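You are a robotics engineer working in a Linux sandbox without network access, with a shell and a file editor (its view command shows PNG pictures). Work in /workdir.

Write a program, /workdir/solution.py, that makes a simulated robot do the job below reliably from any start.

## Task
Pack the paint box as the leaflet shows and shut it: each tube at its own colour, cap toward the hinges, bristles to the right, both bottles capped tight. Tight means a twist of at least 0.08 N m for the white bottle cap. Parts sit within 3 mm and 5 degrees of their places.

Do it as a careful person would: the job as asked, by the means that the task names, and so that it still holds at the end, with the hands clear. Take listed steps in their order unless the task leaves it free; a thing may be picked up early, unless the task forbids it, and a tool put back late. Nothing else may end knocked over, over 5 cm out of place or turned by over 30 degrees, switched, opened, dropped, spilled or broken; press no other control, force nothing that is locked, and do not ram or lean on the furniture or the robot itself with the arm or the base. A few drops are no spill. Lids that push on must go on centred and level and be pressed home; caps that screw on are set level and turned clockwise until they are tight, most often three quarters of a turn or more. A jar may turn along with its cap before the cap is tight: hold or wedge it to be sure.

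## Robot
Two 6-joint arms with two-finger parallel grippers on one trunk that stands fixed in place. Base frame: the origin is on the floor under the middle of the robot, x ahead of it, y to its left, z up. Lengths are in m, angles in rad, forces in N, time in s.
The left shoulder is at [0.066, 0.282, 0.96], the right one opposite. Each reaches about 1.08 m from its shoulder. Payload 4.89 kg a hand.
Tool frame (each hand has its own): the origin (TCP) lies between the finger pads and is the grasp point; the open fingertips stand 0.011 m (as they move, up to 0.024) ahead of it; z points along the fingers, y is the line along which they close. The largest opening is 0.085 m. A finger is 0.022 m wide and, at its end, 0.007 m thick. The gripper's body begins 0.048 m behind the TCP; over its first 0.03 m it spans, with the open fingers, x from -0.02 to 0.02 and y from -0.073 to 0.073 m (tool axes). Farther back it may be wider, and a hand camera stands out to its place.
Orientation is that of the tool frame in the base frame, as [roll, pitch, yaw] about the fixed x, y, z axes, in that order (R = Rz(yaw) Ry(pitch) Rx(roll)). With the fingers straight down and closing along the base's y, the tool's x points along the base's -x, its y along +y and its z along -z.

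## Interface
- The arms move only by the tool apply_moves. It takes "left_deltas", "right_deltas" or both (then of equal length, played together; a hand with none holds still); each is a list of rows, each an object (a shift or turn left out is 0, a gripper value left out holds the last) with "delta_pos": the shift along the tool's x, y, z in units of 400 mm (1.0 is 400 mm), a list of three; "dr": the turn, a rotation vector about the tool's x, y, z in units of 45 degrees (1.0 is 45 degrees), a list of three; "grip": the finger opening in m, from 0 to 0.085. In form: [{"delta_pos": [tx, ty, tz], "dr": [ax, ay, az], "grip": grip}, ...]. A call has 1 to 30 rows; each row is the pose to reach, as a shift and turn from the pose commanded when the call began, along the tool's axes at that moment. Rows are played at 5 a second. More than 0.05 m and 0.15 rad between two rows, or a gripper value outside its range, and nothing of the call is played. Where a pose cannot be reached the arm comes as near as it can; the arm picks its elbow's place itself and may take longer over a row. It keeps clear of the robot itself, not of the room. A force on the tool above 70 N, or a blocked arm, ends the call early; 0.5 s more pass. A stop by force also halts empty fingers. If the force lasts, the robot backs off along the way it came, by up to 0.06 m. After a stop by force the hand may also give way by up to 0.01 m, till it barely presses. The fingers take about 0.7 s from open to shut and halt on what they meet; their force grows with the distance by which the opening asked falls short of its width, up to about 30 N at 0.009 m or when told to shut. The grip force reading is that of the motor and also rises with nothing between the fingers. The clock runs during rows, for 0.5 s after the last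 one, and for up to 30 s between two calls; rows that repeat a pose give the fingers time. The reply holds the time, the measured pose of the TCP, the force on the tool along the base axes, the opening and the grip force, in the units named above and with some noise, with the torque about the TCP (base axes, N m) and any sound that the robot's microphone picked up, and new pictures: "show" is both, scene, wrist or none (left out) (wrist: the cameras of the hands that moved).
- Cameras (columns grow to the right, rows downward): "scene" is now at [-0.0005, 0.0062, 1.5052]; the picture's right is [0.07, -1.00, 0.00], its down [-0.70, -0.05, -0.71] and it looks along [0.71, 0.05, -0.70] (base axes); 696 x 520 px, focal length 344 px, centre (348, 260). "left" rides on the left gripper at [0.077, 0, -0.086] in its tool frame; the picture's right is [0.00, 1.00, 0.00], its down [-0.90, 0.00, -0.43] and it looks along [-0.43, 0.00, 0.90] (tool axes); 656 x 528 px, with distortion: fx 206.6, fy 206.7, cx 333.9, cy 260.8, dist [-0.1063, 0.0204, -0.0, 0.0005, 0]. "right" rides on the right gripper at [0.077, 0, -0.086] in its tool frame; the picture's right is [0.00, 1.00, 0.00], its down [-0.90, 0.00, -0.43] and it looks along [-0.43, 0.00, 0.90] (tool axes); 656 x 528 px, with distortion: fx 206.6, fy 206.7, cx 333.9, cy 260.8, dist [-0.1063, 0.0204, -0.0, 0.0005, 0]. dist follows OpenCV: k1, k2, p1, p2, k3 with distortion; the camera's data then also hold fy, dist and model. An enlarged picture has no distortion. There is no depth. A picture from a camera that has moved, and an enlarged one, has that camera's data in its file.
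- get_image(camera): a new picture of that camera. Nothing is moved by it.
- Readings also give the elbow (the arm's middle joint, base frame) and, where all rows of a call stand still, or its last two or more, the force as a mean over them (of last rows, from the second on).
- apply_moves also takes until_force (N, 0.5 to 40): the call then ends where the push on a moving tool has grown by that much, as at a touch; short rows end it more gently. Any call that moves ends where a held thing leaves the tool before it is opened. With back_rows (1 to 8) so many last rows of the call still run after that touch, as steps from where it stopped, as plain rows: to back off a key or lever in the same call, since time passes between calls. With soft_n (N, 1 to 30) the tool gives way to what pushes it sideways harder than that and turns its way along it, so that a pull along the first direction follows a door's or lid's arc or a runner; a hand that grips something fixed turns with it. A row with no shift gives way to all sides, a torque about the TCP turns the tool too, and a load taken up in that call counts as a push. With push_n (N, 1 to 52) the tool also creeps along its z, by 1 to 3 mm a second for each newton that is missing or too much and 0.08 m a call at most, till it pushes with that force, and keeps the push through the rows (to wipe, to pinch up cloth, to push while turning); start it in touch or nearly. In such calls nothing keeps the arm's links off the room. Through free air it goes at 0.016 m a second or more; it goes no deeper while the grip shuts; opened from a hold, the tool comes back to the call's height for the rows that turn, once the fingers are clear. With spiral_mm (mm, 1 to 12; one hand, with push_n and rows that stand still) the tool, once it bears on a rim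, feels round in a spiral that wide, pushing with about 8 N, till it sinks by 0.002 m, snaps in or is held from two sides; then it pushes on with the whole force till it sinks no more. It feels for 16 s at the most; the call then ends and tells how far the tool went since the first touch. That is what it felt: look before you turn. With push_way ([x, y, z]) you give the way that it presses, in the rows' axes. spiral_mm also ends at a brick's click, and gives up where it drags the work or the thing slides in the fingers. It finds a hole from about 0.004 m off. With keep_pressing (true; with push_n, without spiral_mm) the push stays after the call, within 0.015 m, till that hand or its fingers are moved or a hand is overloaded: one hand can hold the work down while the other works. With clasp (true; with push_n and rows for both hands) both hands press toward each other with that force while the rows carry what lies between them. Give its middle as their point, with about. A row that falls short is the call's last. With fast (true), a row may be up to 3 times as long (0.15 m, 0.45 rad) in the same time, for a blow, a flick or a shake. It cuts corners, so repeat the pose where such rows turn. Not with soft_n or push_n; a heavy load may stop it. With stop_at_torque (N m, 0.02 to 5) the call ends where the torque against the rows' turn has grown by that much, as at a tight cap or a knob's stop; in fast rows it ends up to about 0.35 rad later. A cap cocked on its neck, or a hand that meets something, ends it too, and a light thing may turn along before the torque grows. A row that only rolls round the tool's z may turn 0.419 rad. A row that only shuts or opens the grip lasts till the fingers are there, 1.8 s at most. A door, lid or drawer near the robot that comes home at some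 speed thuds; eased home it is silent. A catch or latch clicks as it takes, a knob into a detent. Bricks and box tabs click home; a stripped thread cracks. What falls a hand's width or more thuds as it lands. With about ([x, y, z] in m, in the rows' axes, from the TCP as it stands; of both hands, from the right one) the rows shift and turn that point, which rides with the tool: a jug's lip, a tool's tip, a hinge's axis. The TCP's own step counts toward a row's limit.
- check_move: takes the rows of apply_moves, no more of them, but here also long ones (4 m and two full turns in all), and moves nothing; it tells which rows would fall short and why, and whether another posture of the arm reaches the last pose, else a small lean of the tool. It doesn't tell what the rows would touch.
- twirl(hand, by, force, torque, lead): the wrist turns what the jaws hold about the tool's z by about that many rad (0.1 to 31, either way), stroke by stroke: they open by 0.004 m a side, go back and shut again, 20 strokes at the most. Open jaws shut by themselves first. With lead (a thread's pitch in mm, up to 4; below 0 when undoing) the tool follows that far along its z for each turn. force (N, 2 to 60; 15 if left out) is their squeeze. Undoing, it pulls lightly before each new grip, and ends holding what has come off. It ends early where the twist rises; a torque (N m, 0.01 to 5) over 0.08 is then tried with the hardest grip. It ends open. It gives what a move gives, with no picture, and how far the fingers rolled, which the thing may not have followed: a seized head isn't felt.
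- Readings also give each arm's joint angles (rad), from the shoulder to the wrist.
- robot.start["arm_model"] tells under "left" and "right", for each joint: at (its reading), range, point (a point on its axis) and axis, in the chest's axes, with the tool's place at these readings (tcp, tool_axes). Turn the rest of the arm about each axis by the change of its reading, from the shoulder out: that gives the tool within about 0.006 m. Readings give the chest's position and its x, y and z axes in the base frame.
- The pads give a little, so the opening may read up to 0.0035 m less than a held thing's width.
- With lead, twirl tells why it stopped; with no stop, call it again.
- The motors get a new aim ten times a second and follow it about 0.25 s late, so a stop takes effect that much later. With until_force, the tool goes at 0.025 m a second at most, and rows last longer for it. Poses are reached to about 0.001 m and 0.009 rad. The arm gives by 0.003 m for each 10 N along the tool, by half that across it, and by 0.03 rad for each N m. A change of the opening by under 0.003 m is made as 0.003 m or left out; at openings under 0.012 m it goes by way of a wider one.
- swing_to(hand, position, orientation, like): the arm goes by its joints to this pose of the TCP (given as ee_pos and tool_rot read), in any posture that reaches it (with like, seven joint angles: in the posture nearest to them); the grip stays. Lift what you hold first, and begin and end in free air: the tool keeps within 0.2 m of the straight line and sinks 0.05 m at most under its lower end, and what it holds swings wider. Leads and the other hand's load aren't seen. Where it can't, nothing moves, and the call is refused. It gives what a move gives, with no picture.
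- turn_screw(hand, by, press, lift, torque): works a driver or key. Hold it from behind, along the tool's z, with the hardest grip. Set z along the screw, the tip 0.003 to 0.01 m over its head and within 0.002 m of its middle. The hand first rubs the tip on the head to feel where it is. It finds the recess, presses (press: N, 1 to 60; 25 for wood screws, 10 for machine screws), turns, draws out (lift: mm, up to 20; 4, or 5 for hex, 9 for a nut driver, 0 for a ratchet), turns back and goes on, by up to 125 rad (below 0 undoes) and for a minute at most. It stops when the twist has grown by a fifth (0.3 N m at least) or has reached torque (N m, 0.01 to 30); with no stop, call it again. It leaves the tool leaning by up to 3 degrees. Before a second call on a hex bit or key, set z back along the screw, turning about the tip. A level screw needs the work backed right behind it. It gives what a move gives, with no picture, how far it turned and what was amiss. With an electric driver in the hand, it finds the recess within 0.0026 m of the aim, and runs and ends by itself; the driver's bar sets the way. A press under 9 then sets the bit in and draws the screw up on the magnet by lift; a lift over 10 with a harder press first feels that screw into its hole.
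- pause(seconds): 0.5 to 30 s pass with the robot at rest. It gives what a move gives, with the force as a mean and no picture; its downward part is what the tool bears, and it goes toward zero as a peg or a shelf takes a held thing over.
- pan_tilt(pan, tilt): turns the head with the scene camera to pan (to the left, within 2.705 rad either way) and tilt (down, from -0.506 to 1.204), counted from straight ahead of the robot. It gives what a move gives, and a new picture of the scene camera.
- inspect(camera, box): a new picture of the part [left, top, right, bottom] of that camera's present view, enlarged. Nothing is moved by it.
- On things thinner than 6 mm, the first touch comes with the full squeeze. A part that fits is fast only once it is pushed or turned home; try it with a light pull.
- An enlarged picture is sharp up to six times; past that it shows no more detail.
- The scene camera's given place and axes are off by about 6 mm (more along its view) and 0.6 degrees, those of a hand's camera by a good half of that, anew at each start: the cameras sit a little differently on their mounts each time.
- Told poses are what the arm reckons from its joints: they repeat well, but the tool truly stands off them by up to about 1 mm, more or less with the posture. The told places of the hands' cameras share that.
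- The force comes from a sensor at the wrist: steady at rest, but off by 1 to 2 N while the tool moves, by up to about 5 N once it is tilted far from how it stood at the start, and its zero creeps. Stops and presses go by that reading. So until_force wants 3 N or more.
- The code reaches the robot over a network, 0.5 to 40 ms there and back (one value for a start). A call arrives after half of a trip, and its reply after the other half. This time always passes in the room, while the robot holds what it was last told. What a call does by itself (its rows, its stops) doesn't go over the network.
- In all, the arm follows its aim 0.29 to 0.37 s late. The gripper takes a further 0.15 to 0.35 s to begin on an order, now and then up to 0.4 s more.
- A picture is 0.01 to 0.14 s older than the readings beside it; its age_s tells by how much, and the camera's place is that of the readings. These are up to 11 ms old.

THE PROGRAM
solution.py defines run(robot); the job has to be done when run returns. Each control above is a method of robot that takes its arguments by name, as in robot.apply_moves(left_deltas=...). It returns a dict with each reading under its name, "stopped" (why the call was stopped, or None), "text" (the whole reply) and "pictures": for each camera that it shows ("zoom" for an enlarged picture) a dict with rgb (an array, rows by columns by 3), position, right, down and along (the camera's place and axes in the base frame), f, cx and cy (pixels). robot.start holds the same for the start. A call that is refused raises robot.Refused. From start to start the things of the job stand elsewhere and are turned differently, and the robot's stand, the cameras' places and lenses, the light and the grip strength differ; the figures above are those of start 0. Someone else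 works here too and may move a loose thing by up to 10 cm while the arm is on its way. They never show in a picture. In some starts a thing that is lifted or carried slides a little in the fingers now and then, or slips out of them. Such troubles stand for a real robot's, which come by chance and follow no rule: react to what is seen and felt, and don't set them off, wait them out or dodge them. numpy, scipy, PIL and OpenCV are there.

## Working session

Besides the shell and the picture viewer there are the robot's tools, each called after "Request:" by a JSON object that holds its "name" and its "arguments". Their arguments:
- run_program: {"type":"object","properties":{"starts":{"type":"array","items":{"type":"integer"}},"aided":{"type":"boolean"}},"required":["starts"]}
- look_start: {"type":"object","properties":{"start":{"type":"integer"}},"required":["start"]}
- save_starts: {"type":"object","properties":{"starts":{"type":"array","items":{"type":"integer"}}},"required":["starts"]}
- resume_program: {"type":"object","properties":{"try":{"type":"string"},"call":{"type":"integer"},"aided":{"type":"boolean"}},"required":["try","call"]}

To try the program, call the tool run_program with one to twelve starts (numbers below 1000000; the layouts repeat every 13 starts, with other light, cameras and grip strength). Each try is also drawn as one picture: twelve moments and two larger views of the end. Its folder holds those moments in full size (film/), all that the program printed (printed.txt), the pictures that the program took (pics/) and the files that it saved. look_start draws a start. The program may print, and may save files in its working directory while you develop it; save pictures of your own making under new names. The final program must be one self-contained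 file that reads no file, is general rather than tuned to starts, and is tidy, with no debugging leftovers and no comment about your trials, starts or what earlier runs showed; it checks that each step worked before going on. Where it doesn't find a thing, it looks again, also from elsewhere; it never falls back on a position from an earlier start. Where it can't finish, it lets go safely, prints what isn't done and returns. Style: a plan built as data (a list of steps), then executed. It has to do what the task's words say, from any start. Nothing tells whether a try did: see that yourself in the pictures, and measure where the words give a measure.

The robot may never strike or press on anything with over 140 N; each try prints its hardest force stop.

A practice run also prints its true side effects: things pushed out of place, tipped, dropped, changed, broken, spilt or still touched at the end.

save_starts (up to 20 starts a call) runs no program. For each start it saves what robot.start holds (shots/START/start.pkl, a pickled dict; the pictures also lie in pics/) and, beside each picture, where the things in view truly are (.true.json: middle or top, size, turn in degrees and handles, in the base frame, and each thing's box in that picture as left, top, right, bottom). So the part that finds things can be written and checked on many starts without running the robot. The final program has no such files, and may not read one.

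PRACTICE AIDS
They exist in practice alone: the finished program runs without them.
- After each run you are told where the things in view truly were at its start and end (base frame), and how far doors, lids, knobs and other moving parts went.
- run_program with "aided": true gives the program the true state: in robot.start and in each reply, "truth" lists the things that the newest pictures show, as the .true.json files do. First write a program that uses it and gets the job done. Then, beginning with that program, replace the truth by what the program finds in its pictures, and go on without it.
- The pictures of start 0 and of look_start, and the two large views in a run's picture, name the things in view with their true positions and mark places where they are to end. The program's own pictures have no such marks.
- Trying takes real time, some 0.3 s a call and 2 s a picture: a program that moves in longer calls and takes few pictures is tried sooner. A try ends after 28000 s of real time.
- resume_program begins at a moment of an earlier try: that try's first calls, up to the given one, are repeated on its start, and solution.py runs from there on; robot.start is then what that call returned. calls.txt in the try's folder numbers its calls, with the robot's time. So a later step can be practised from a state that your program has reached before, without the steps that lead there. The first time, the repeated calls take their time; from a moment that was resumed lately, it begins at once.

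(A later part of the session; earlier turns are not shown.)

Request:
{"name": "run_program", "arguments": {"starts": [46,47,49,50,51,52,54,55], "aided": true}}

```text
start 46: the program ran to its end; ended at 895 s after 566 calls; force stops 0; side effects: none; picture: runs/036_start46/film.png
truly, at the start (base frame, m): walnut paint box middle [0.834, 0.073, 0.771], turned -91.0 degrees; small white paint tube middle [0.898, 0.41, 0.758], turned -86.0 degrees; small yellow paint tube middle [0.757, 0.35, 0.758], turned -86.0 degrees; small ochre paint tube middle [0.896, 0.287, 0.758], turned -91.0 degrees; small orange paint tube middle [0.758, 0.472, 0.758], turned -96.0 degrees; small crimson paint tube middle [0.897, 0.348, 0.758], turned -96.0 degrees; small violet paint tube middle [0.756, 0.289, 0.758], turned -96.0 degrees; small blue paint tube middle [0.758, 0.411, 0.758], turned -91.0 degrees; small umber paint tube middle [0.898, 0.47, 0.758], turned -91.0 degrees; tube keeper bar middle [0.645, 0.195, 0.746], turned 93.0 degrees; box divider middle [0.91, -0.323, 0.767], turned -91.0 degrees; box dipper middle [0.967, -0.248, 0.767], turned -90.0 degrees; square medium bottle middle [0.937, -0.143, 0.777], turned -91.0 degrees; square medium bottle middle [0.912, -0.229, 0.777], turned -121.0 degrees; short black brush middle [0.701, -0.231, 0.768], turned -91.0 degrees; short black brush middle [0.741, -0.231, 0.768], turned -91.0 degrees
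truly, at the end (base frame, m): walnut paint box middle [0.834, 0.073, 0.771], turned -91.0 degrees; small white paint tube middle [0.881, 0.198, 0.764], turned -90.0 degrees; small yellow paint tube middle [0.881, 0.163, 0.764], turned -91.0 degrees; small ochre paint tube middle [0.88, 0.128, 0.764], turned -90.0 degrees; small orange paint tube middle [0.88, 0.091, 0.764], turned -90.0 degrees; small crimson paint tube middle [0.88, 0.055, 0.764], turned -91.0 degrees; small violet paint tube middle [0.879, 0.019, 0.764], turned -90.0 degrees; small blue paint tube middle [0.879, -0.018, 0.764], turned -91.0 degrees; small umber paint tube middle [0.879, -0.053, 0.764], turned -91.0 degrees; tube keeper bar middle [0.847, 0.074, 0.781], turned -91.0 degrees; box divider middle [0.78, 0.064, 0.773], turned -91.0 degrees; box dipper middle [0.779, 0.034, 0.773], turned -30.0 degrees; square medium bottle middle [0.779, -0.009, 0.783], turned 1.0 degrees; square medium bottle middle [0.779, -0.055, 0.783], turned 1.0 degrees; short black brush middle [0.781, 0.147, 0.782], turned -91.0 degrees; short black brush middle [0.754, 0.146, 0.782], turned -91.0 degrees

start 47: the program ran to its end; ended at 1260 s after 767 calls; force stops 0; side effects: none; picture: runs/036_start47/film.png
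truly, at the start (base frame, m): walnut paint box middle [0.848, 0.098, 0.771], turned 93.0 degrees; small white paint tube middle [0.899, 0.448, 0.758], turned -86.0 degrees; small yellow paint tube middle [0.758, 0.39, 0.758], turned -86.0 degrees; small ochre paint tube middle [0.896, 0.326, 0.758], turned -91.0 degrees; small orange paint tube middle [0.76, 0.512, 0.758], turned -96.0 degrees; small crimson paint tube middle [0.898, 0.387, 0.758], turned -96.0 degrees; small violet paint tube middle [0.756, 0.329, 0.758], turned -96.0 degrees; small blue paint tube middle [0.759, 0.451, 0.758], turned -91.0 degrees; small umber paint tube middle [0.9, 0.509, 0.758], turned -91.0 degrees; tube keeper bar middle [0.683, 0.116, 0.759], turned -91.0 degrees; box divider middle [0.901, -0.285, 0.767], turned -91.0 degrees; box dipper middle [0.895, -0.23, 0.767], turned -27.0 degrees; square medium bottle middle [1.03, -0.096, 0.756], turned -65.0 degrees; square medium bottle middle [0.908, -0.168, 0.777], turned 158.0 degrees; short black brush middle [0.694, -0.19, 0.768], turned -91.0 degrees; short black brush middle [0.734, -0.191, 0.768], turned -91.0 degrees
truly, at the end (base frame, m): walnut paint box middle [0.834, 0.112, 0.771], turned -91.0 degrees; small white paint tube middle [0.881, 0.236, 0.764], turned -91.0 degrees; small yellow paint tube middle [0.882, 0.201, 0.764], turned -91.0 degrees; small ochre paint tube middle [0.88, 0.166, 0.764], turned -91.0 degrees; small crimson paint tube middle [0.88, 0.093, 0.764], turned -90.0 degrees; small violet paint tube middle [0.88, 0.057, 0.764], turned -91.0 degrees; small blue paint tube middle [0.879, 0.022, 0.764], turned -91.0 degrees; small umber paint tube middle [0.879, -0.015, 0.764], turned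 -91.0 degrees; tube keeper bar middle [0.847, 0.111, 0.781], turned 89.0 degrees; box divider middle [0.78, 0.102, 0.773], turned -91.0 degrees; short black brush middle [0.755, 0.186, 0.782], turned -91.0 degrees; short black brush middle [0.806, 0.185, 0.782], turned -91.0 degrees; short black brush middle [0.781, 0.185, 0.782], turned -91.0 degrees
the right arm was stopped: stopped in row 2 (right hand): the held thing left the tool; the commanded pose is now the measured one
the fingers did not close on the cap
the cap is not where it was
the cap is not where it was
the left arm was stopped: stopped in row 2 (left hand): the held thing left the tool; the commanded pose is now the measured one

start 49: the program ran to its end; ended at 917 s after 569 calls; force stops 0; side effects: none; picture: runs/036_start49/film.png
truly, at the start (base frame, m): walnut paint box middle [0.795, -0.066, 0.771], turned -95.0 degrees; small white paint tube middle [0.883, 0.265, 0.758], turned -90.0 degrees; small yellow paint tube middle [0.738, 0.216, 0.758], turned -90.0 degrees; small ochre paint tube middle [0.873, 0.144, 0.758], turned -95.0 degrees; small orange paint tube middle [0.748, 0.337, 0.758], turned -100.0 degrees; small crimson paint tube middle [0.878, 0.204, 0.758], turned -100.0 degrees; small violet paint tube middle [0.733, 0.155, 0.758], turned -100.0 degrees; small blue paint tube middle [0.743, 0.277, 0.758], turned -95.0 degrees; small umber paint tube middle [0.888, 0.326, 0.758], turned -95.0 degrees; tube keeper bar middle [0.648, -0.054, 0.759], turned -95.0 degrees; box divider middle [0.843, -0.466, 0.767], turned -95.0 degrees; box dipper middle [0.844, -0.391, 0.767], turned -93.0 degrees; square medium bottle middle [0.925, -0.273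, 0.777], turned -130.0 degrees; square medium bottle middle [0.972, -0.35, 0.756], turned -68.0 degrees; short black brush middle [0.641, -0.359, 0.768], turned -95.0 degrees; short black brush middle [0.681, -0.362, 0.768], turned -95.0 degrees
truly, at the end (base frame, m): walnut paint box middle [0.795, -0.066, 0.771], turned -95.0 degrees; small white paint tube middle [0.85, 0.056, 0.764], turned -93.0 degrees; small yellow paint tube middle [0.848, 0.02, 0.764], turned -94.0 degrees; small ochre paint tube middle [0.845, -0.016, 0.764], turned -94.0 degrees; small orange paint tube middle [0.843, -0.052, 0.764], turned -95.0 degrees; small crimson paint tube middle [0.84, -0.088, 0.764], turned -95.0 degrees; small violet paint tube middle [0.836, -0.124, 0.764], turned -94.0 degrees; small blue paint tube middle [0.834, -0.16, 0.764], turned -94.0 degrees; small umber paint tube middle [0.83, -0.194, 0.764], turned -94.0 degrees; tube keeper bar middle [0.808, -0.067, 0.781], turned -95.0 degrees; box divider middle [0.741, -0.072, 0.773], turned 85.0 degrees; box dipper middle [0.739, -0.102, 0.773], turned -33.0 degrees; short black brush middle [0.721, 0.014, 0.783], turned -95.0 degrees; short black brush middle [0.748, 0.011, 0.782], turned -95.0 degrees; short black brush middle [0.773, 0.009, 0.782], turned -95.0 degrees; white bottle cap middle [0.735, -0.144, 0.804], turned 109.0 degrees

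start 50: the program ran to its end; ended at 595 s after 268 calls; force stops 1, the hardest at 70 N; side effects: none; picture: runs/036_start50/film.png
truly, at the start (base frame, m): walnut paint box middle [0.871, 0.023, 0.771], turned 87.0 degrees; small white paint tube middle [0.9, 0.361, 0.758], turned -86.0 degrees; small yellow paint tube middle [0.759, 0.302, 0.758], turned -86.0 degrees; small ochre paint tube middle [0.898, 0.239, 0.758], turned -91.0 degrees; small orange paint tube middle [0.761, 0.424, 0.758], turned -96.0 degrees; small crimson paint tube middle [0.899, 0.299, 0.758], turned -96.0 degrees; small violet paint tube middle [0.758, 0.241, 0.758], turned -96.0 degrees; small blue paint tube middle [0.76, 0.363, 0.758], turned -91.0 degrees; small umber paint tube middle [0.901, 0.422, 0.758], turned -91.0 degrees; tube keeper bar middle [0.686, 0.027, 0.759], turned -91.0 degrees; box divider middle [0.907, -0.372, 0.767], turned -91.0 degrees; box dipper middle [0.937, -0.317, 0.767], turned -96.0 degrees; square medium bottle middle [0.91, -0.2, 0.777], turned -76.0 degrees; square medium bottle middle [0.934, -0.252, 0.777], turned -91.0 degrees; short black brush middle [0.699, -0.278, 0.768], turned -91.0 degrees; short black brush middle [0.739, -0.279, 0.768], turned -91.0 degrees
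truly, at the end (base frame, m): walnut paint box middle [0.871, 0.023, 0.771], turned 87.0 degrees; small white paint tube middle [0.9, 0.361, 0.758], turned -86.0 degrees; small yellow paint tube middle [0.759, 0.302, 0.758], turned -86.0 degrees; small ochre paint tube middle [0.898, 0.239, 0.758], turned -91.0 degrees; small orange paint tube middle [0.761, 0.424, 0.758], turned -96.0 degrees; small crimson paint tube middle [0.899, 0.299, 0.758], turned -96.0 degrees; small violet paint tube middle [0.758, 0.241, 0.758], turned -96.0 degrees; small blue paint tube middle [0.76, 0.363, 0.758], turned -91.0 degrees; small umber paint tube middle [0.901, 0.422, 0.758], turned -91.0 degrees; tube keeper bar middle [0.632, -0.3, 0.747], turned 91.0 degrees; box divider middle [0.907, -0.372, 0.767], turned -91.0 degrees; box dipper middle [0.937, -0.317, 0.767], turned -96.0 degrees; square medium bottle middle [0.91, -0.2, 0.777], turned -76.0 degrees; square medium bottle middle [0.934, -0.252, 0.777], turned -91.0 degrees; short black brush middle [0.699, -0.278, 0.769], turned -91.0 degrees; short black brush middle [0.739, -0.279, 0.769], turned -91.0 degrees
the keeper bar is not where it was
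there is no way to move the keeper bar
the left arm was stopped: stopped in row 19 (left hand): the force on the tool passed its limit at 70 N (the readings are from after the stop); the commanded pose is now the measured one
Stopped, as the box does not face the robot. Not done: turn the box to face the robot; lay the white tube in its slot; lay the yellow tube in its slot; lay the ochre tube in its slot; lay the orange tube in its slot; lay the crimson tube in its slot; lay the violet tube in its slot; lay the blue tube in its slot; lay the umber tube in its slot; lay the keeper bar over the tubes; slide the divider in; stand the dipper in its socket; stand a bottle in its socket; stand a bottle in its socket; screw a cap on tight; screw a cap on tight; lay a brush in the racks; lay a brush in the racks; lay a brush in the racks; shut the lid

start 51: the program ran to its end; ended at 802 s after 461 calls; force stops 0; side effects: none; picture: runs/036_start51/film.png
truly, at the start (base frame, m): walnut paint box middle [0.868, -0.008, 0.771], turned 91.0 degrees; small white paint tube middle [0.89, 0.351, 0.758], turned -85.0 degrees; small yellow paint tube middle [0.75, 0.29, 0.758], turned -85.0 degrees; small ochre paint tube middle [0.89, 0.229, 0.758], turned -90.0 degrees; small orange paint tube middle [0.749, 0.412, 0.758], turned -95.0 degrees; small crimson paint tube middle [0.89, 0.29, 0.758], turned -95.0 degrees; small violet paint tube middle [0.75, 0.229, 0.758], turned -95.0 degrees; small blue paint tube middle [0.75, 0.351, 0.758], turned -90.0 degrees; small umber paint tube middle [0.889, 0.412, 0.758], turned -90.0 degrees; tube keeper bar middle [0.649, -0.002, 0.756], turned 74.0 degrees; box divider middle [0.911, -0.381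, 0.767], turned -90.0 degrees; box dipper middle [0.621, -0.328, 0.755], turned 67.0 degrees; square medium bottle middle [0.935, -0.201, 0.777], turned -90.0 degrees; square medium bottle middle [0.948, -0.304, 0.777], turned 52.0 degrees; short black brush middle [0.7, -0.291, 0.768], turned -90.0 degrees; short black brush middle [0.74, -0.291, 0.768], turned -90.0 degrees
truly, at the end (base frame, m): walnut paint box middle [0.834, 0.015, 0.771], turned -89.0 degrees; small white paint tube middle [0.878, 0.141, 0.764], turned -89.0 degrees; small yellow paint tube middle [0.878, 0.105, 0.764], turned -89.0 degrees; small ochre paint tube middle [0.879, 0.07, 0.764], turned -90.0 degrees; small orange paint tube middle [0.88, 0.033, 0.764], turned -89.0 degrees; small crimson paint tube middle [0.88, -0.002, 0.764], turned -89.0 degrees; small violet paint tube middle [0.881, -0.039, 0.764], turned -89.0 degrees; small blue paint tube middle [0.881, -0.074, 0.764], turned -90.0 degrees; small umber paint tube middle [0.881, -0.111, 0.764], turned -89.0 degrees; tube keeper bar middle [0.842, 0.316, 0.759], turned 135.0 degrees; box divider middle [0.913, -0.378, 0.767], turned -90.0 degrees; box dipper middle [0.621, -0.328, 0.755], turned 67.0 degrees; square medium bottle middle [0.632, -0.237, 0.765], turned -180.0 degrees; square medium bottle middle [0.95, -0.301, 0.777], turned 52.0 degrees; short black brush middle [0.702, -0.29, 0.769], turned -90.0 degrees; short black brush middle [0.742, -0.289, 0.769], turned -90.0 degrees
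no clear way for the right arm
no clear way for the right arm
no clear way for the right arm
there is no way to move the keeper bar
there is no way to move the keeper bar
the keeper bar is not seen in the fingers
the keeper bar is not seen in the fingers
no clear way for the right arm
Stopped, as the keeper bar is not in its place. Not done: lay the keeper bar over the tubes; slide the divider in; stand the dipper in its socket; stand a bottle in its socket; stand a bottle in its socket; screw a cap on tight; screw a cap on tight; lay a brush in the racks; lay a brush in the racks; lay a brush in the racks; shut the lid

start 52: the program ran to its end; ended at 785 s after 520 calls; force stops 0; side effects: none; picture: runs/036_start52/film.png
truly, at the start (base frame, m): walnut paint box middle [0.829, 0.086, 0.771], turned -93.0 degrees; small white paint tube middle [0.909, 0.419, 0.758], turned -88.0 degrees; small yellow paint tube middle [0.766, 0.366, 0.758], turned -88.0 degrees; small ochre paint tube middle [0.902, 0.297, 0.758], turned -93.0 degrees; small orange paint tube middle [0.773, 0.488, 0.758], turned -98.0 degrees; small crimson paint tube middle [0.905, 0.358, 0.758], turned -98.0 degrees; small violet paint tube middle [0.762, 0.305, 0.758], turned -98.0 degrees; small blue paint tube middle [0.769, 0.427, 0.758], turned -93.0 degrees; small umber paint tube middle [0.913, 0.48, 0.758], turned -93.0 degrees; tube keeper bar middle [0.654, 0.077, 0.757], turned -82.0 degrees; box divider middle [0.886, -0.313, 0.767], turned -93.0 degrees; box dipper middle [0.815, -0.402, 0.755], turned 122.0 degrees; square medium bottle middle [0.921, -0.135, 0.777], turned -93.0 degrees; square medium bottle middle [0.958, -0.206, 0.777],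 turned -133.0 degrees; short black brush middle [0.681, -0.211, 0.768], turned -93.0 degrees; short black brush middle [0.721, -0.213, 0.768], turned -93.0 degrees
truly, at the end (base frame, m): walnut paint box middle [0.828, 0.086, 0.771], turned -93.0 degrees; small white paint tube middle [0.882, 0.209, 0.764], turned -93.0 degrees; small yellow paint tube middle [0.88, 0.172, 0.764], turned -93.0 degrees; small ochre paint tube middle [0.877, 0.138, 0.764], turned -93.0 degrees; small orange paint tube middle [0.876, 0.101, 0.764], turned -93.0 degrees; small crimson paint tube middle [0.874, 0.065, 0.764], turned -93.0 degrees; small violet paint tube middle [0.872, 0.03, 0.764], turned -94.0 degrees; small blue paint tube middle [0.869, -0.007, 0.764], turned -93.0 degrees; small umber paint tube middle [0.868, -0.042, 0.764], turned -93.0 degrees; tube keeper bar middle [0.842, 0.086, 0.781], turned -93.0 degrees; box divider middle [0.775, 0.079, 0.773], turned -93.0 degrees; box dipper middle [0.772, 0.049, 0.773], turned -177.0 degrees; square medium bottle middle [0.767, -0.04, 0.783], turned -92.0 degrees; short black brush middle [0.754, 0.163, 0.782], turned -93.0 degrees; short black brush middle [0.779, 0.162, 0.782], turned -94.0 degrees; short black brush middle [0.804, 0.16, 0.782], turned -93.0 degrees

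start 54: the program ran to its end; ended at 788 s after 512 calls; force stops 0; side effects: none; picture: runs/036_start54/film.png
truly, at the start (base frame, m): walnut paint box middle [0.825, 0.01, 0.771], turned -90.0 degrees; small white paint tube middle [0.886, 0.347, 0.758], turned -85.0 degrees; small yellow paint tube middle [0.746, 0.286, 0.758], turned -85.0 degrees; small ochre paint tube middle [0.886, 0.225, 0.758], turned -90.0 degrees; small orange paint tube middle [0.746, 0.408, 0.758], turned -95.0 degrees; small crimson paint tube middle [0.886, 0.286, 0.758], turned -95.0 degrees; small violet paint tube middle [0.746, 0.225, 0.758], turned -95.0 degrees; small blue paint tube middle [0.746, 0.347, 0.758], turned -90.0 degrees; small umber paint tube middle [0.886, 0.408, 0.758], turned -90.0 degrees; tube keeper bar middle [0.677, 0.01, 0.759], turned -90.0 degrees; box divider middle [0.905, -0.385, 0.767], turned -90.0 degrees; box dipper middle [0.817, -0.415, 0.767], turned 92.0 degrees; square medium bottle middle [0.914, -0.187, 0.777], turned -156.0 degrees; square medium bottle middle [1.005, -0.312, 0.765], turned 5.0 degrees; short black brush middle [0.695, -0.295, 0.768], turned -90.0 degrees; short black brush middle [0.735, -0.295, 0.768], turned -90.0 degrees
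truly, at the end (base frame, m): walnut paint box middle [0.824, 0.009, 0.771], turned -90.0 degrees; small white paint tube middle [0.869, 0.135, 0.764], turned -90.0 degrees; small yellow paint tube middle [0.869, 0.1, 0.764], turned -90.0 degrees; small ochre paint tube middle [0.87, 0.064, 0.764], turned -90.0 degrees; small orange paint tube middle [0.87, 0.028, 0.764], turned -90.0 degrees; small crimson paint tube middle [0.87, -0.009, 0.764], turned -91.0 degrees; small violet paint tube middle [0.87, -0.045, 0.764], turned -90.0 degrees; small blue paint tube middle [0.87, -0.08, 0.764], turned -90.0 degrees; small umber paint tube middle [0.87, -0.117, 0.764], turned -90.0 degrees; tube keeper bar middle [0.837, 0.01, 0.781], turned 90.0 degrees; box divider middle [0.77, -0.001, 0.773], turned -90.0 degrees; box dipper middle [0.77, -0.031, 0.773], turned 152.0 degrees; square medium bottle middle [0.77, -0.074, 0.783], turned 92.0 degrees; square medium bottle middle [0.77, -0.12, 0.783], turned 92.0 degrees; short black brush middle [0.795, 0.082, 0.782], turned -90.0 degrees; short black brush middle [0.743, 0.082, 0.782], turned -90.0 degrees

start 55: the program ran to its end; ended at 782 s after 520 calls; force stops 0; side effects: none; picture: runs/036_start55/film.png
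truly, at the start (base frame, m): walnut paint box middle [0.813, 0.015, 0.771], turned -88.0 degrees; small white paint tube middle [0.864, 0.354, 0.758], turned -83.0 degrees; small yellow paint tube middle [0.726, 0.289, 0.758], turned -83.0 degrees; small ochre paint tube middle [0.867, 0.232, 0.758], turned -88.0 degrees; small orange paint tube middle [0.722, 0.41, 0.758], turned -93.0 degrees; small crimson paint tube middle [0.865, 0.292, 0.758], turned -93.0 degrees; small violet paint tube middle [0.727, 0.228, 0.758], turned -93.0 degrees; small blue paint tube middle [0.724, 0.35, 0.758], turned -88.0 degrees; small umber paint tube middle [0.862, 0.414, 0.758], turned -88.0 degrees; tube keeper bar middle [0.665, 0.011, 0.759], turned -88.0 degrees; box divider middle [0.904, -0.378, 0.767], turned -88.0 degrees; box dipper middle [0.612, -0.262, 0.756], turned -89.0 degrees; square medium bottle middle [0.924, -0.197, 0.777], turned -88.0 degrees; square medium bottle middle [0.967, -0.28, 0.777], turned 13.0 degrees; short black brush middle [0.692, -0.294, 0.768], turned -88.0 degrees; short black brush middle [0.732, -0.293, 0.768], turned -88.0 degrees
truly, at the end (base frame, m): walnut paint box middle [0.812, 0.015, 0.771], turned -88.0 degrees; small white paint tube middle [0.856, 0.141, 0.764], turned -88.0 degrees; small yellow paint tube middle [0.856, 0.107, 0.764], turned -89.0 degrees; small ochre paint tube middle [0.856, 0.07, 0.764], turned -88.0 degrees; small orange paint tube middle [0.858, 0.034, 0.764], turned -88.0 degrees; small crimson paint tube middle [0.859, -0.002, 0.764], turned -89.0 degrees; small violet paint tube middle [0.86, -0.038, 0.764], turned -89.0 degrees; small blue paint tube middle [0.861, -0.074, 0.764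], turned -88.0 degrees; small umber paint tube middle [0.862, -0.11, 0.764], turned -88.0 degrees; tube keeper bar middle [0.825, 0.014, 0.781], turned -88.0 degrees; box divider middle [0.759, 0.003, 0.773], turned -89.0 degrees; box dipper middle [0.76, -0.027, 0.773], turned -154.0 degrees; square medium bottle middle [0.762, -0.116, 0.783], turned 93.0 degrees; square medium bottle middle [0.761, -0.07, 0.783], turned -87.0 degrees; short black brush middle [0.757, 0.087, 0.783], turned -89.0 degrees; short black brush middle [0.782, 0.087, 0.782], turned -89.0 degrees
```

```bash
cd /workdir && cut -c1-200 runs/036_start50/log.txt | grep -v "feel\|jaws" | head -120
```

```text
    0/0 == step 0 find the box and the parts
   17/12   table True [10, 56, 56, 56] [840.1   0.7 -89.9] [828.   24.7 -91.1]
   17/12   box v6 True [ 1.7  0.2  0.6  0.   0.  -0. ]
   17/12   lid v6 95.03 [59, 23, 59]
   46/21   found v10 missing []
   46/21 == step 1 turn the box to face the robot
   46/21 route keeper bar 1s l(0.68,0.06) y-91 l-0/-17 o12 c13.1 | l(0.62,-0.27) y-90 l0/-17 o6 c13.0
   82/25   settled v12 keeper bar [30, 30, 29] [-0.8  0.1  0.1 -0.   0.  -0.2]
   82/25 TROUBLE the keeper bar is not where it was [30, 29] [43, 42]
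   92/32   box v15 True [ 0.6 -0.9 -0.6 -0.  -0.  -0.1]
   92/32   find_near v15 keeper bar [19, 21, 35, 44] [704.1 -44.6 746.3  85.8   0.3  88.5] err [  7.1 -19.6 -12.7]
   92/32 route keeper bar 1s 
   92/32   drag ('left', array([ 701.4,  -39.9,  779.3, -150.7,   28.5, -175.3]), array([-75.5,  48.9,   0. ]))
  106/34   settled v16 keeper bar [13, 46, 46] [-10.1   2.2   5.1   4.8   1.9   1.8]
  106/34     err [ 11.8 -29.8 -10. ]
  106/34 route keeper bar 1s 
  106/34   drag None
  106/34 TROUBLE there is no way to move the keeper bar [46, 46] [46, 46]
  125/44   box v19 True [ 0.4 -0.8 -1.6  0.   0.   0.2]
  125/44   find_near v19 keeper bar [13, 14, 22, 22] False 
  149/54   box v23 True [-0.9  2.3  2.2  0.  -0.  -0.1]
  149/54   found v23 ('keeper bar', [696.0, -24.0, 759.0])
  149/54 route keeper bar 1s 
  149/54   drag ('left', array([690. , -20.2, 790.3, 177.7,  39.9, 131.3]), array([-9.1, 17.8,  0. ]))
  165/59   settled v25 keeper bar [73, 73, 70] [ 0.6 -1.   0.  -0.  -0.  -0.3]
  165/59     err [-0.4  1.2  0. ]
  170/61    > apply_moves stopped in row 9 (left hand): touch
  175/62   press [ 0.5 -0.4  1. ] [-0.1 -2.7  2.4] [-0.  -0.1  0.1]
  179/67   settled v27 keeper bar [69, 69, 68] [ 1.1 -0.8 -0.   0.  -0.  -0.1]
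  179/67     err [-0.7  2.   0. ]
  179/67 route keeper bar 1s r(0.68,-0.04) y89 l-1/-20 o12 c13.9 | r(0.64,-0.27) y-90 l-0/20 o6 c13.6
  191/73   settled v29 keeper bar [66, 67, 64] [-1.9  0.  -0.  -0.   0.   0.5]
  191/73     err [-0.8  0.1  0. ]
  200/78 route keeper bar 0s r(0.63,-0.27) y-90 l-0/-0 o6 c0.3
  206/79    > apply_moves heard: thud
  214/81    > apply_moves stopped in row 25 (right hand): touch
  229/86    > apply_moves stopped in row 19 (left hand): the force on the tool passed its limit at 70 N (the readings are from after the stop); the commanded pose is now the measured one
  231/87 TROUBLE the left arm was stopped: stopped in row 19 (left hand): the force on the tool passed its limit at 70 N (the readings are from after the stop); the commanded pose is now the measured 
  234/90   box v30 False [0. 0. 0. 0. 0. 0.]
  246/99   box v34 False [0. 0. 0. 0. 0. 0.]
  246/99   found v34
  246/99   slid [-61.9  91.8   0.    0.    0.  -91.8]
  257/102   box v35 False [0. 0. 0. 0. 0. 0.]
  271/111   box v39 False [0. 0. 0. 0. 0. 0.]
  271/111   found v39
  271/111   slid [-63.   86.    0.    0.    0.  -91.6]
  281/114   box v40 False [0. 0. 0. 0. 0. 0.]
  295/123   box v44 False [0. 0. 0. 0. 0. 0.]
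  295/123   found v44
  295/123   slid [-17.6  86.9   0.    0.    0.  -94. ]
  305/126   box v45 False [0. 0. 0. 0. 0. 0.]
  319/135   box v49 False [0. 0. 0. 0. 0. 0.]
  319/135   found v49
  319/135   slid [-63.3  86.7   0.    0.    0.  -91.4]
  329/138   box v50 False [0. 0. 0. 0. 0. 0.]
  343/147   box v54 False [0. 0. 0. 0. 0. 0.]
  343/147   found v54
  343/147   slid [-63.6  86.4   0.    0.    0.  -91.5]
  353/150   box v55 False [0. 0. 0. 0. 0. 0.]
  366/159   box v59 False [0. 0. 0. 0. 0. 0.]
  366/159   found v59
  366/159   slid [-62.6  86.2   0.    0.    0.  -91.4]
  377/162   box v60 False [0. 0. 0. 0. 0. 0.]
  390/171   box v64 False [0. 0. 0. 0. 0. 0.]
  390/171   found v64
  390/171   slid [-62.7  86.4   0.    0.    0.  -91.5]
  401/174   box v65 False [0. 0. 0. 0. 0. 0.]
  414/183   box v69 False [0. 0. 0. 0. 0. 0.]
  414/183   found v69
  414/183   slid [-63.   85.8   0.    0.    0.  -91.4]
  425/186   box v70 False [0. 0. 0. 0. 0. 0.]
  439/195   box v74 False [0. 0. 0. 0. 0. 0.]
  439/195   found v74
  439/195   slid [-62.3  86.5   0.    0.    0.  -91.6]
  449/198   box v75 False [0. 0. 0. 0. 0. 0.]
  463/207   box v79 False [0. 0. 0. 0. 0. 0.]
  463/207   found v79
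  463/207   slid [-27.2  31.    0.    0.    0.  180. ]
  475/210   box v80 False [0. 0. 0. 0. 0. 0.]
  488/219   box v84 False [0. 0. 0. 0. 0. 0.]
  488/219   found v84
  488/219   slid [-26.5  30.7   0.    0.    0.  177. ]
  500/222   box v85 False [0. 0. 0. 0. 0. 0.]
  513/231   box v89 False [0. 0. 0. 0. 0. 0.]
  513/231   found v89
  513/231   slid [-63.2  86.6   0.    0.    0.  -91.4]
  523/234   box v90 False [0. 0. 0. 0. 0. 0.]
  539/243   box v94 False [0. 0. 0. 0. 0. 0.]
  539/243   found v94
  539/243   slid [-65.5  86.6   0.    0.    0.  -92.6]
  549/246   box v95 False [0. 0. 0. 0. 0. 0.]
  564/255   box v99 False [0. 0. 0. 0. 0. 0.]
  564/255   found v99
  564/255   slid [-63.   86.3   0.    0.    0.  -91.5]
  574/258   box v100 False [0. 0. 0. 0. 0. 0.]
  588/267   box v104 False [0. 0. 0. 0. 0. 0.]
  588/267   found v104
  588/267   slid [-63.   86.4   0.    0.    0.  -91.5]
  588/267 TROUBLE the box does not face the robot [67, 64] [19, 19]
```

View /workdir/runs/036_start50/film.png

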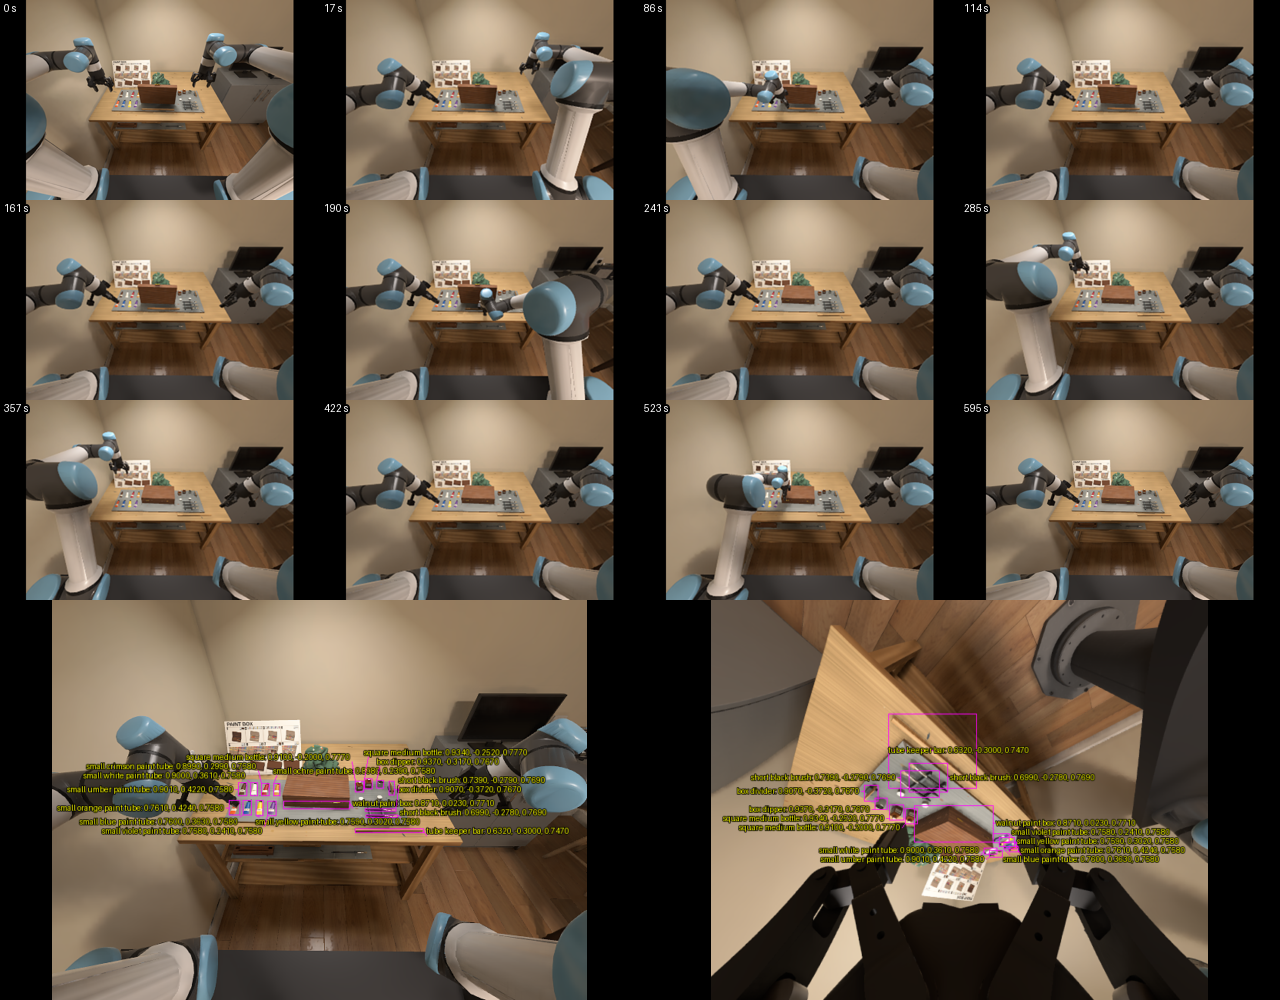

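```bash
cd /workdir && ls runs/036_start50 | grep -v "^v" ; sed -n 66,88p runs/036_start50/calls.txt | cut -c1-260; sed -n 30,50p runs/036_start50/log.txt | cut -c1-200; ls runs/036_start50/film
```

```text
calls.txt
film
film.png
log.txt
pics
printed.txt
s00.pkl
s01.pkl
solution.py
66 179.3 s apply_moves
67 179.3 s inspect
68 184.5 s apply_moves
69 186.6 s apply_moves
70 189.6 s apply_moves
71 189.6 s inspect
72 190.9 s apply_moves
73 191.0 s inspect
74 193.2 s apply_moves
75 194.3 s apply_moves
76 196.4 s apply_moves
77 198.6 s apply_moves
78 199.7 s apply_moves
79 206.5 s apply_moves
80 208.4 s apply_moves
81 214.2 s apply_moves
82 215.7 s apply_moves
83 216.8 s apply_moves
84 222.1 s apply_moves
85 224.2 s apply_moves
86 229.2 s apply_moves
87 230.7 s apply_moves
88 232.2 s pause
  175/62   press [ 0.5 -0.4  1. ] [-0.1 -2.7  2.4] [-0.  -0.1  0.1]
  179/67   settled v27 keeper bar [69, 69, 68] [ 1.1 -0.8 -0.   0.  -0.  -0.1]
  179/67     err [-0.7  2.   0. ]
  179/67 route keeper bar 1s r(0.68,-0.04) y89 l-1/-20 o12 c13.9 | r(0.64,-0.27) y-90 l-0/20 o6 c13.6
  187/69   jaws 85.0 -> 84.8 0.0 [-0.1 -0.4 -0.8]
  191/73   settled v29 keeper bar [66, 67, 64] [-1.9  0.  -0.  -0.   0.   0.5]
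  191/73     err [-0.8  0.1  0. ]
  196/76   feel 0.6 [-0.3  0.3  0.6] [-1.1  0.5  0. ]
  199/77   jaws 4.0 -> 12.9 35.4 [-1.5  0.3  0.1]
  200/78 route keeper bar 0s r(0.63,-0.27) y-90 l-0/-0 o6 c0.3
  206/79    > apply_moves heard: thud
  214/81    > apply_moves stopped in row 25 (right hand): touch
  214/81   feel 1.8 [ 0.9 -0.1  1.8] [ 0.6 -0.3  0.8]
  216/82   jaws 18.9 -> 18.8 0.1 [ 0.3 -0.5  0.1]
  224/85   jaws 85.0 -> 85.1 0.0 [-1.4  1.  -1. ]
  229/86    > apply_moves stopped in row 19 (left hand): the force on the tool passed its limit at 70 N (the readings are from after the stop); the commanded pose is now the measured one
  231/87 TROUBLE the left arm was stopped: stopped in row 19 (left hand): the force on the tool passed its limit at 70 N (the readings are from after the stop); the commanded pose is now the measured 
  234/90   box v30 False [0. 0. 0. 0. 0. 0.]
  246/99   box v34 False [0. 0. 0. 0. 0. 0.]
  246/99   found v34
  246/99   slid [-61.9  91.8   0.    0.    0.  -91.8]
00_0s.png
01_17s.png
02_86s.png
03_114s.png
04_161s.png
05_190s.png
06_241s.png
07_285s.png
08_357s.png
09_422s.png
10_523s.png
11_595s.png
```

```bash
cd /workdir && cut -c1-200 runs/036_start51/log.txt | grep -v "feel\|jaws" | grep -n "" | sed -n '1,62p'; cut -c1-200 runs/036_start51/log.txt | grep -v "feel\|jaws" | sed -n '/step 10/,$p' | head -90
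```

```text
1:    0/0 == step 0 find the box and the parts
2:   17/12   table True [18, 61, 61, 61] [841.4   1.9 -90. ] [825.   14.6 -89.9]
3:   17/12   box v6 True [0.4 0.7 0.2 0.  0.  0.1]
4:   17/12   lid v6 95.05 [58, 20, 58]
5:   46/21   found v10 missing []
6:   46/21 == step 1 turn the box to face the robot
7:   46/21 route bottle 0s r(0.93,-0.20) y90 l10/-0 o12 c0.7 | r(0.63,-0.24) y-0 l-0/-10 o6 c0.1
8:   46/21 route bottle 0s r(0.93,-0.20) y90 l10/-0 o12 c0.7 | r(0.63,-0.24) y-0 l-0/-10 o6 c0.1
9:   83/26   settled v12 bottle [80, 80, 79] [ 0.1 -1.3 -0.4  0.   0.   0.5]
10:   83/26     err [-0.1 -0.1 -0.4]
11:   90/30 route bottle 0s r(0.63,-0.24) y0 l-0/-10 o6 c0.1
12:   90/30 route bottle 0s r(0.63,-0.24) y0 l-0/-10 o6 c0.1
13:  102/32    > apply_moves stopped in row 25 (right hand): touch
14:  104/34 route keeper bar 0s l(0.64,-0.03) y73 l-1/-10 o12 c0.3 | l(0.63,0.33) y90 l0/-0 o6 c0.3
15:  104/34 route keeper bar 0s l(0.64,-0.03) y73 l-1/-10 o12 c0.3 | l(0.63,0.33) y90 l0/-0 o6 c0.3
16:  114/40   settled v14 keeper bar [66, 66, 66] [-1.9 -0.3 -3.3 -2.1 -2.2 -0.1]
17:  114/40     err [ 1.1 -0.6 -1.9]
18:  121/44 route keeper bar 0s l(0.63,0.33) y90 l0/-0 o6 c0.3
19:  121/44 route keeper bar 0s l(0.63,0.33) y90 l0/-0 o6 c0.3
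20:  139/50   box v15 True [-0.6 -0.3 -0.5 -0.  -0.   0.1]
21:  145/54   play 0.0605 [-1.2  0.2  1.9] [0.3 0.  0.3] [  22.6   42.8 -178.6]
22:  148/55   play 0.0621 [4.8 0.1 0.4] [ 0.2 -0.1  1.1] [  22.6   42.8 -178.6]
23:  150/56   play 0.0605 [ 1.7  0.1 -0.1] [ 0.4 -0.2  0.2] [ -1.3 -32.3 179.5]
24:  151/57   play 0.0605 [2.2 0.7 0.5] [-0.  -0.1 -0.3] [   1.9  -25.7 -170.7]
25:  152/58   play 0.0616 [-0.6  1.   0.2] [-0.1 -0.1 -1. ] [  -0.5  -32.8 -167.7]
26:  154/59   play 0.0637 [-3.   0.8  0.1] [ 0.  -0.1 -1. ] [  -0.7  -40.4 -164.7]
27:  155/60   play 0.0664 [-3.1  0.8  0.3] [-0.1 -0.  -1. ] [  -0.1  -41.1 -159.2]
28:  156/61   play 0.0672 [-3.1  0.  -0.2] [ 0.   0.  -0.9] [   1.3  -40.5 -153.5]
29:  158/62   play 0.068 [-3.5 -0.2  0. ] [-0.  -0.  -1.1] [   0.7  -33.9 -144.2]
30:  159/63   play 0.0689 [-3.5 -0.7  0.3] [-0.1 -0.1 -1.1] [   1.   -33.3 -138.4]
31:  161/64   play 0.0697 [-3.3 -1.5  0.1] [-0.1 -0.2 -1. ] [   1.3  -33.1 -132.5]
32:  162/65   play 0.0699 [-3.  -0.9  0.1] [-0.1 -0.1 -1. ] [   2.   -32.6 -126.2]
33:  164/66   play 0.0705 [-2.2 -1.8  0.8] [ 0.1 -0.1 -1. ] [  -0.2  -30.2 -119.2]
34:  165/67   play 0.0713 [-3.1 -1.4  0.3] [ 0.  -0.1 -1.1] [   1.4  -32.  -114. ]
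35:  166/68   play 0.0721 [-2.  -2.1  0.1] [-0.2  0.2 -1. ] [   1.8  -31.1 -108.4]
36:  168/69   play 0.0729 [-2.8 -2.4  0.6] [ 0.1 -0.3 -1.2] [   2.7  -31.8 -102.4]
37:  169/70   play 0.0732 [-2.3 -2.9  0.5] [-0.1  0.1 -1.1] [  2.  -31.4 -96.4]
38:  170/71   play 0.0732 [-2.9 -3.   0.6] [ 0.2 -0.4 -1.2] [  0.7 -30.2 -89.6]
39:  172/72   play 0.0608 [-3.6  8.5  4.6] [ 0.1 -0.   0.3] [  0.6 -30.2 -89.6]
40:  185/80   box v18 True [ 0.1 -8.6 -0.7 -0.  -0.   0.2]
41:  185/80   slid [ -8.  -30.4  -0.7  -0.   -0.  -89.5]
42:  191/82   box v19 True [-0.5 -0.1  0.2  0.1  0.   0.1]
43:  197/85   play 0.0605 [-1.   0.6  0.6] [-0.  -0.2 -0. ] [ -8.2 -29.9 -89.3]
44:  198/86   play 0.0605 [-1.6  4.7  0.1] [-0.   0.3  0.3] [ -8.2 -29.9 -89.3]
45:  199/87   play 0.0605 [-1.9  0.5  0. ] [ 0.2 -0.6 -0.5] [ -3.2 -30.2 -88.7]
46:  201/88   play 0.0616 [-1.6 -1.8  0.3] [ 0.1 -0.3 -0.8] [  5.7 -30.8 -85.1]
47:  202/89   play 0.0637 [-1.2 -2.5  0.1] [ 0.1 -0.1 -1. ] [  8.7 -31.8 -81.3]
48:  204/90   play 0.0651 [-0.8 -2.2  0.7] [-0.3  0.2 -1. ] [ 10.2 -30.8 -75.6]
49:  205/91   play 0.0664 [-1.3 -2.2  0.3] [-0.2 -0.  -1. ] [  7.7 -30.4 -68.4]
50:  206/92   play 0.0675 [-0.1 -2.8  0.1] [-0.1 -0.  -1. ] [  5.  -28.6 -61.9]
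51:  208/93   play 0.0683 [-1.  -3.   0.5] [ 0.1 -0.3 -1.1] [  3.8 -29.7 -55.1]
52:  209/94   play 0.0689 [-0.3 -2.9  0.3] [ 0.  -0.1 -1. ] [  2.9 -26.6 -49.1]
53:  211/95   play 0.0691 [ 0.  -2.3  0.5] [ 0.1 -0.1 -0.8] [  1.3 -18.5 -42.3]
54:  212/96   play 0.0689 [-1.9 -2.5  0.1] [ 0.2 -0.1 -0.8] [  0.1 -11.7 -36.1]
55:  214/97   play 0.0691 [ 0.  -2.8  0.5] [ 0.  -0.1 -0.9] [ -0.3  -4.6 -29.6]
56:  215/98   play 0.0689 [-0.4 -3.   0.1] [ 0.  -0.1 -0.8] [ -0.2   3.6 -23.9]
57:  216/99   play 0.0689 [ 0.3 -1.8  0.2] [ 0.  -0.2 -0.8] [ -0.5  11.  -17.6]
58:  218/100   play 0.0697 [ 1.6 -1.8 -0.2] [ 0.1 -0.1 -1. ] [ -0.6  15.6 -12.1]
59:  219/101   play 0.0697 [ 1.4 -1.9  0.3] [ 0.1  0.  -1.1] [ 2.2 17.7 -7.1]
60:  220/102   play 0.0697 [ 1.4 -2.1  0.3] [ 0.2 -0.  -0.9] [ 0.4 14.7 -0.2]
61:  222/103   play 0.0605 [-5.2  1.3  2.9] [0.1 0.  0.3] [-0.5 15.   0.4]
62:  232/111   box v22 True [-0.  -6.1 -0.7  0.   0.   0.3]
  490/329 == step 10 lay the keeper bar over the tubes
  490/329 route keeper bar 0s l(0.63,0.33) y90 l0/-0 o12 c0.3 | l(0.85,0.05) y-89 l-0/0 o6 c0.8
  496/333   settled v80 keeper bar [60, 60, 55] [1.3 0.2 0.  0.  0.  0.1]
  496/333     err [0.2 0.3 0. ]
  503/338 route keeper bar 0s l(0.85,0.05) y-89 l-0/0 o6 c0.8
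  511/341   box v81 True [ 0.5  0.2 -0.6  0.  -0.  -0.1]
  511/342   load v82 [28, 23] [-1.4  0.2 -6.1 -0.6  0.4  0. ] err [ 1.  -1.2  5.3]
  511/342 route keeper bar 4s l^(0.60,0.00) y0 l44/-0 o6 c1.2 | r^(0.72,-0.00) y13 l40/33 o12 c3.8 | r(0.85,-0.07) y-89 l30/0 o6 c3.4
  520/343 TROUBLE no clear way for the right arm [60, 55] [28, 23]
  523/345 route keeper bar 5s l^(0.60,0.00) y0 l44/-0 o6 c3.2 | r^(0.72,-0.00) y13 l40/33 o12 c3.8 | r(0.85,-0.07) y-89 l30/0 o6 c3.4
  529/346 TROUBLE no clear way for the right arm [60, 55] [28, 23]
  551/358   box v85 True [ 0.3  0.3 -0.4 -0.   0.   0.1]
  551/358   find_near v85 keeper bar [26, 30, 31, 32] [842.7 317.4 757.   -2.1  -0.3 135.5] err [-0.3  1.4 -2. ]
  551/358 route keeper bar 0s l(0.82,0.34) y-45 l2/-1 o12 c0.9 | l(0.85,0.05) y-89 l-0/-0 o6 c0.8
  564/362   settled v87 keeper bar [60, 71, 67] [-0.6  0.2  1.9  2.1  0.3  0. ]
  564/362     err [-0.1  0.8 -0.2]
  570/366 route keeper bar 0s l(0.85,0.05) y-89 l0/-0 o6 c0.4
  574/368   box v88 True [-0.4 -0.4  0.5  0.  -0.  -0.1]
  574/369   load v89 [26, 29] [-2.6  0.2 -6.6 -0.6  0.4  0.1] err [ 0.4 -2.5  6.1]
  574/369 route keeper bar 6s l^(0.60,0.00) y0 l44/-0 o6 c5.2 | r^(0.72,-0.00) y13 l40/33 o12 c3.8 | r(0.85,-0.07) y-89 l30/0 o6 c3.4
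  586/370 TROUBLE no clear way for the right arm [71, 67] [26, 29]
  588/372 route keeper bar 6s 
  605/374    > apply_moves stopped in row 24 (left hand): touch
  608/376 TROUBLE there is no way to move the keeper bar [71, 67] [26, 29]
  616/383   box v92 True [ 0.3  0.1 -0.  -0.  -0.   0.1]
  616/383   find_near v92 keeper bar [27, 30, 34, 40] [842.  317.8 755.7  78.5  -0.1 135.5] err [ 0.   0.8 -3.3]
  616/383 route keeper bar 3s l(0.82,0.34) y-44 l-4/4 o12 c12.7 | l^(0.67,0.03) y-180 l-28/-0 o6 c13.0 | r^(0.60,-0.00) y-4 l45/-11 o12 c1.3 | r(0.85,-0.02) y91 l10/0 o6 c0.9
  632/387   settled v94 keeper bar [70, 69, 70] [ 0.5 -1.2 -0.1  4.6  0.   0.1]
  632/387     err [-0.2  1.3 -4.5]
  632/387 route keeper bar 4s l(0.86,0.30) y136 l0/0 o12 c12.6 | l^(0.60,0.03) y0 l-38/-0 o6 c12.1 | r^(0.67,-0.00) y4 l44/11 o12 c2.3 | r(0.85,-0.02) y-89 l10/0 o6 c1.9
  644/392   settled v96 keeper bar [48, 45, 55] [-1.   3.5  0.4  7.  -0.1 -0.2]
  644/392     err [ 0.5  0.5 -0.9]
  652/398 route keeper bar 0s l(0.85,0.05) y-89 l0/-0 o6 c0.3
  662/401   box v97 True [-0.3 -0.   0.2  0.   0.  -0.1]
  662/402   load v98 [29, 24] [-2.4  0.4 -7.1 -0.5  0.3  0. ] err [ 0.1 -2.4  5.4]
  662/402 route keeper bar 7s 
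  680/404    > apply_moves stopped in row 25 (left hand): touch
  683/406 TROUBLE there is no way to move the keeper bar [45, 55] [29, 24]
  691/413   box v101 True [ 0.1  0.3 -0.2 -0.  -0.   0. ]
  691/413   find_near v101 keeper bar [24, 28, 29, 30] [843.1 317.1 755.1  80.   -0.3 135.1] err [ 1.1  1.1 -3.9]
  691/413 route keeper bar 3s l(0.82,0.34) y-45 l-5/5 o12 c13.3 | l^(0.67,0.03) y-180 l-28/-0 o6 c13.5 | r^(0.60,-0.00) y-4 l45/-11 o12 c1.3 | r(0.85,-0.02) y91 l10/0 o6 c0.9
  707/417   settled v103 keeper bar [67, 66, 67] [ 1.2  0.2 -0.5  3.2  0.  -0. ]
  707/417     err [-0.2  1.5 -3.7]
  714/421 route keeper bar 0s l(0.86,0.05) y-89 l0/-0 o6 c0.4
  718/423   box v104 True [ 0.1 -0.2  0.   0.   0.  -0. ]
  718/424 TROUBLE the keeper bar is not seen in the fingers [66, 67] [20, 23]
  722/426 route keeper bar 0s l(0.86,0.05) y-89 l0/-0 o6 c2.4
  723/428   box v106 True [ 0.2  0.2 -0.2  0.  -0.   0.1]
  723/429 TROUBLE the keeper bar is not seen in the fingers [66, 67] [21, 23]
  747/441   box v110 True [-0.3 -0.1  0.6 -0.  -0.  -0.1]
  747/441   find_near v110 keeper bar [23, 26, 26, 32] [854.4 322.8 759.    0.    0.  135. ] err [ 0.4 -0.2  0. ]
  747/441 route keeper bar 0s l(0.83,0.35) y-45 l0/-0 o12 c0.1 | l(0.85,0.05) y-89 l-0/0 o6 c0.8
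  759/445   settled v112 keeper bar [71, 71, 68] [ 0.4 -0.  -0.4 -0.   0.   0. ]
  759/445     err [ 0.1  0.1 -0.4]
  766/449 route keeper bar 0s l(0.85,0.05) y-89 l-0/0 o6 c0.8
  769/451   box v113 True [ 0.2 -0.1 -0.2  0.   0.  -0. ]
  769/452   load v114 [27, 29] [-2.7  0.2 -6.3 -0.6  0.3 -0. ] err [ 0.7 -2.7  5.6]
  769/452 route keeper bar 7s l^(0.60,0.00) y0 l44/-0 o6 c7.2 | r^(0.72,-0.00) y13 l40/33 o12 c3.8 | r(0.85,-0.07) y-89 l30/0 o6 c3.4
  781/453 TROUBLE no clear way for the right arm [71, 68] [27, 29]
  784/455 TROUBLE the keeper bar is not in its place [71, 68] [27, 29]
```

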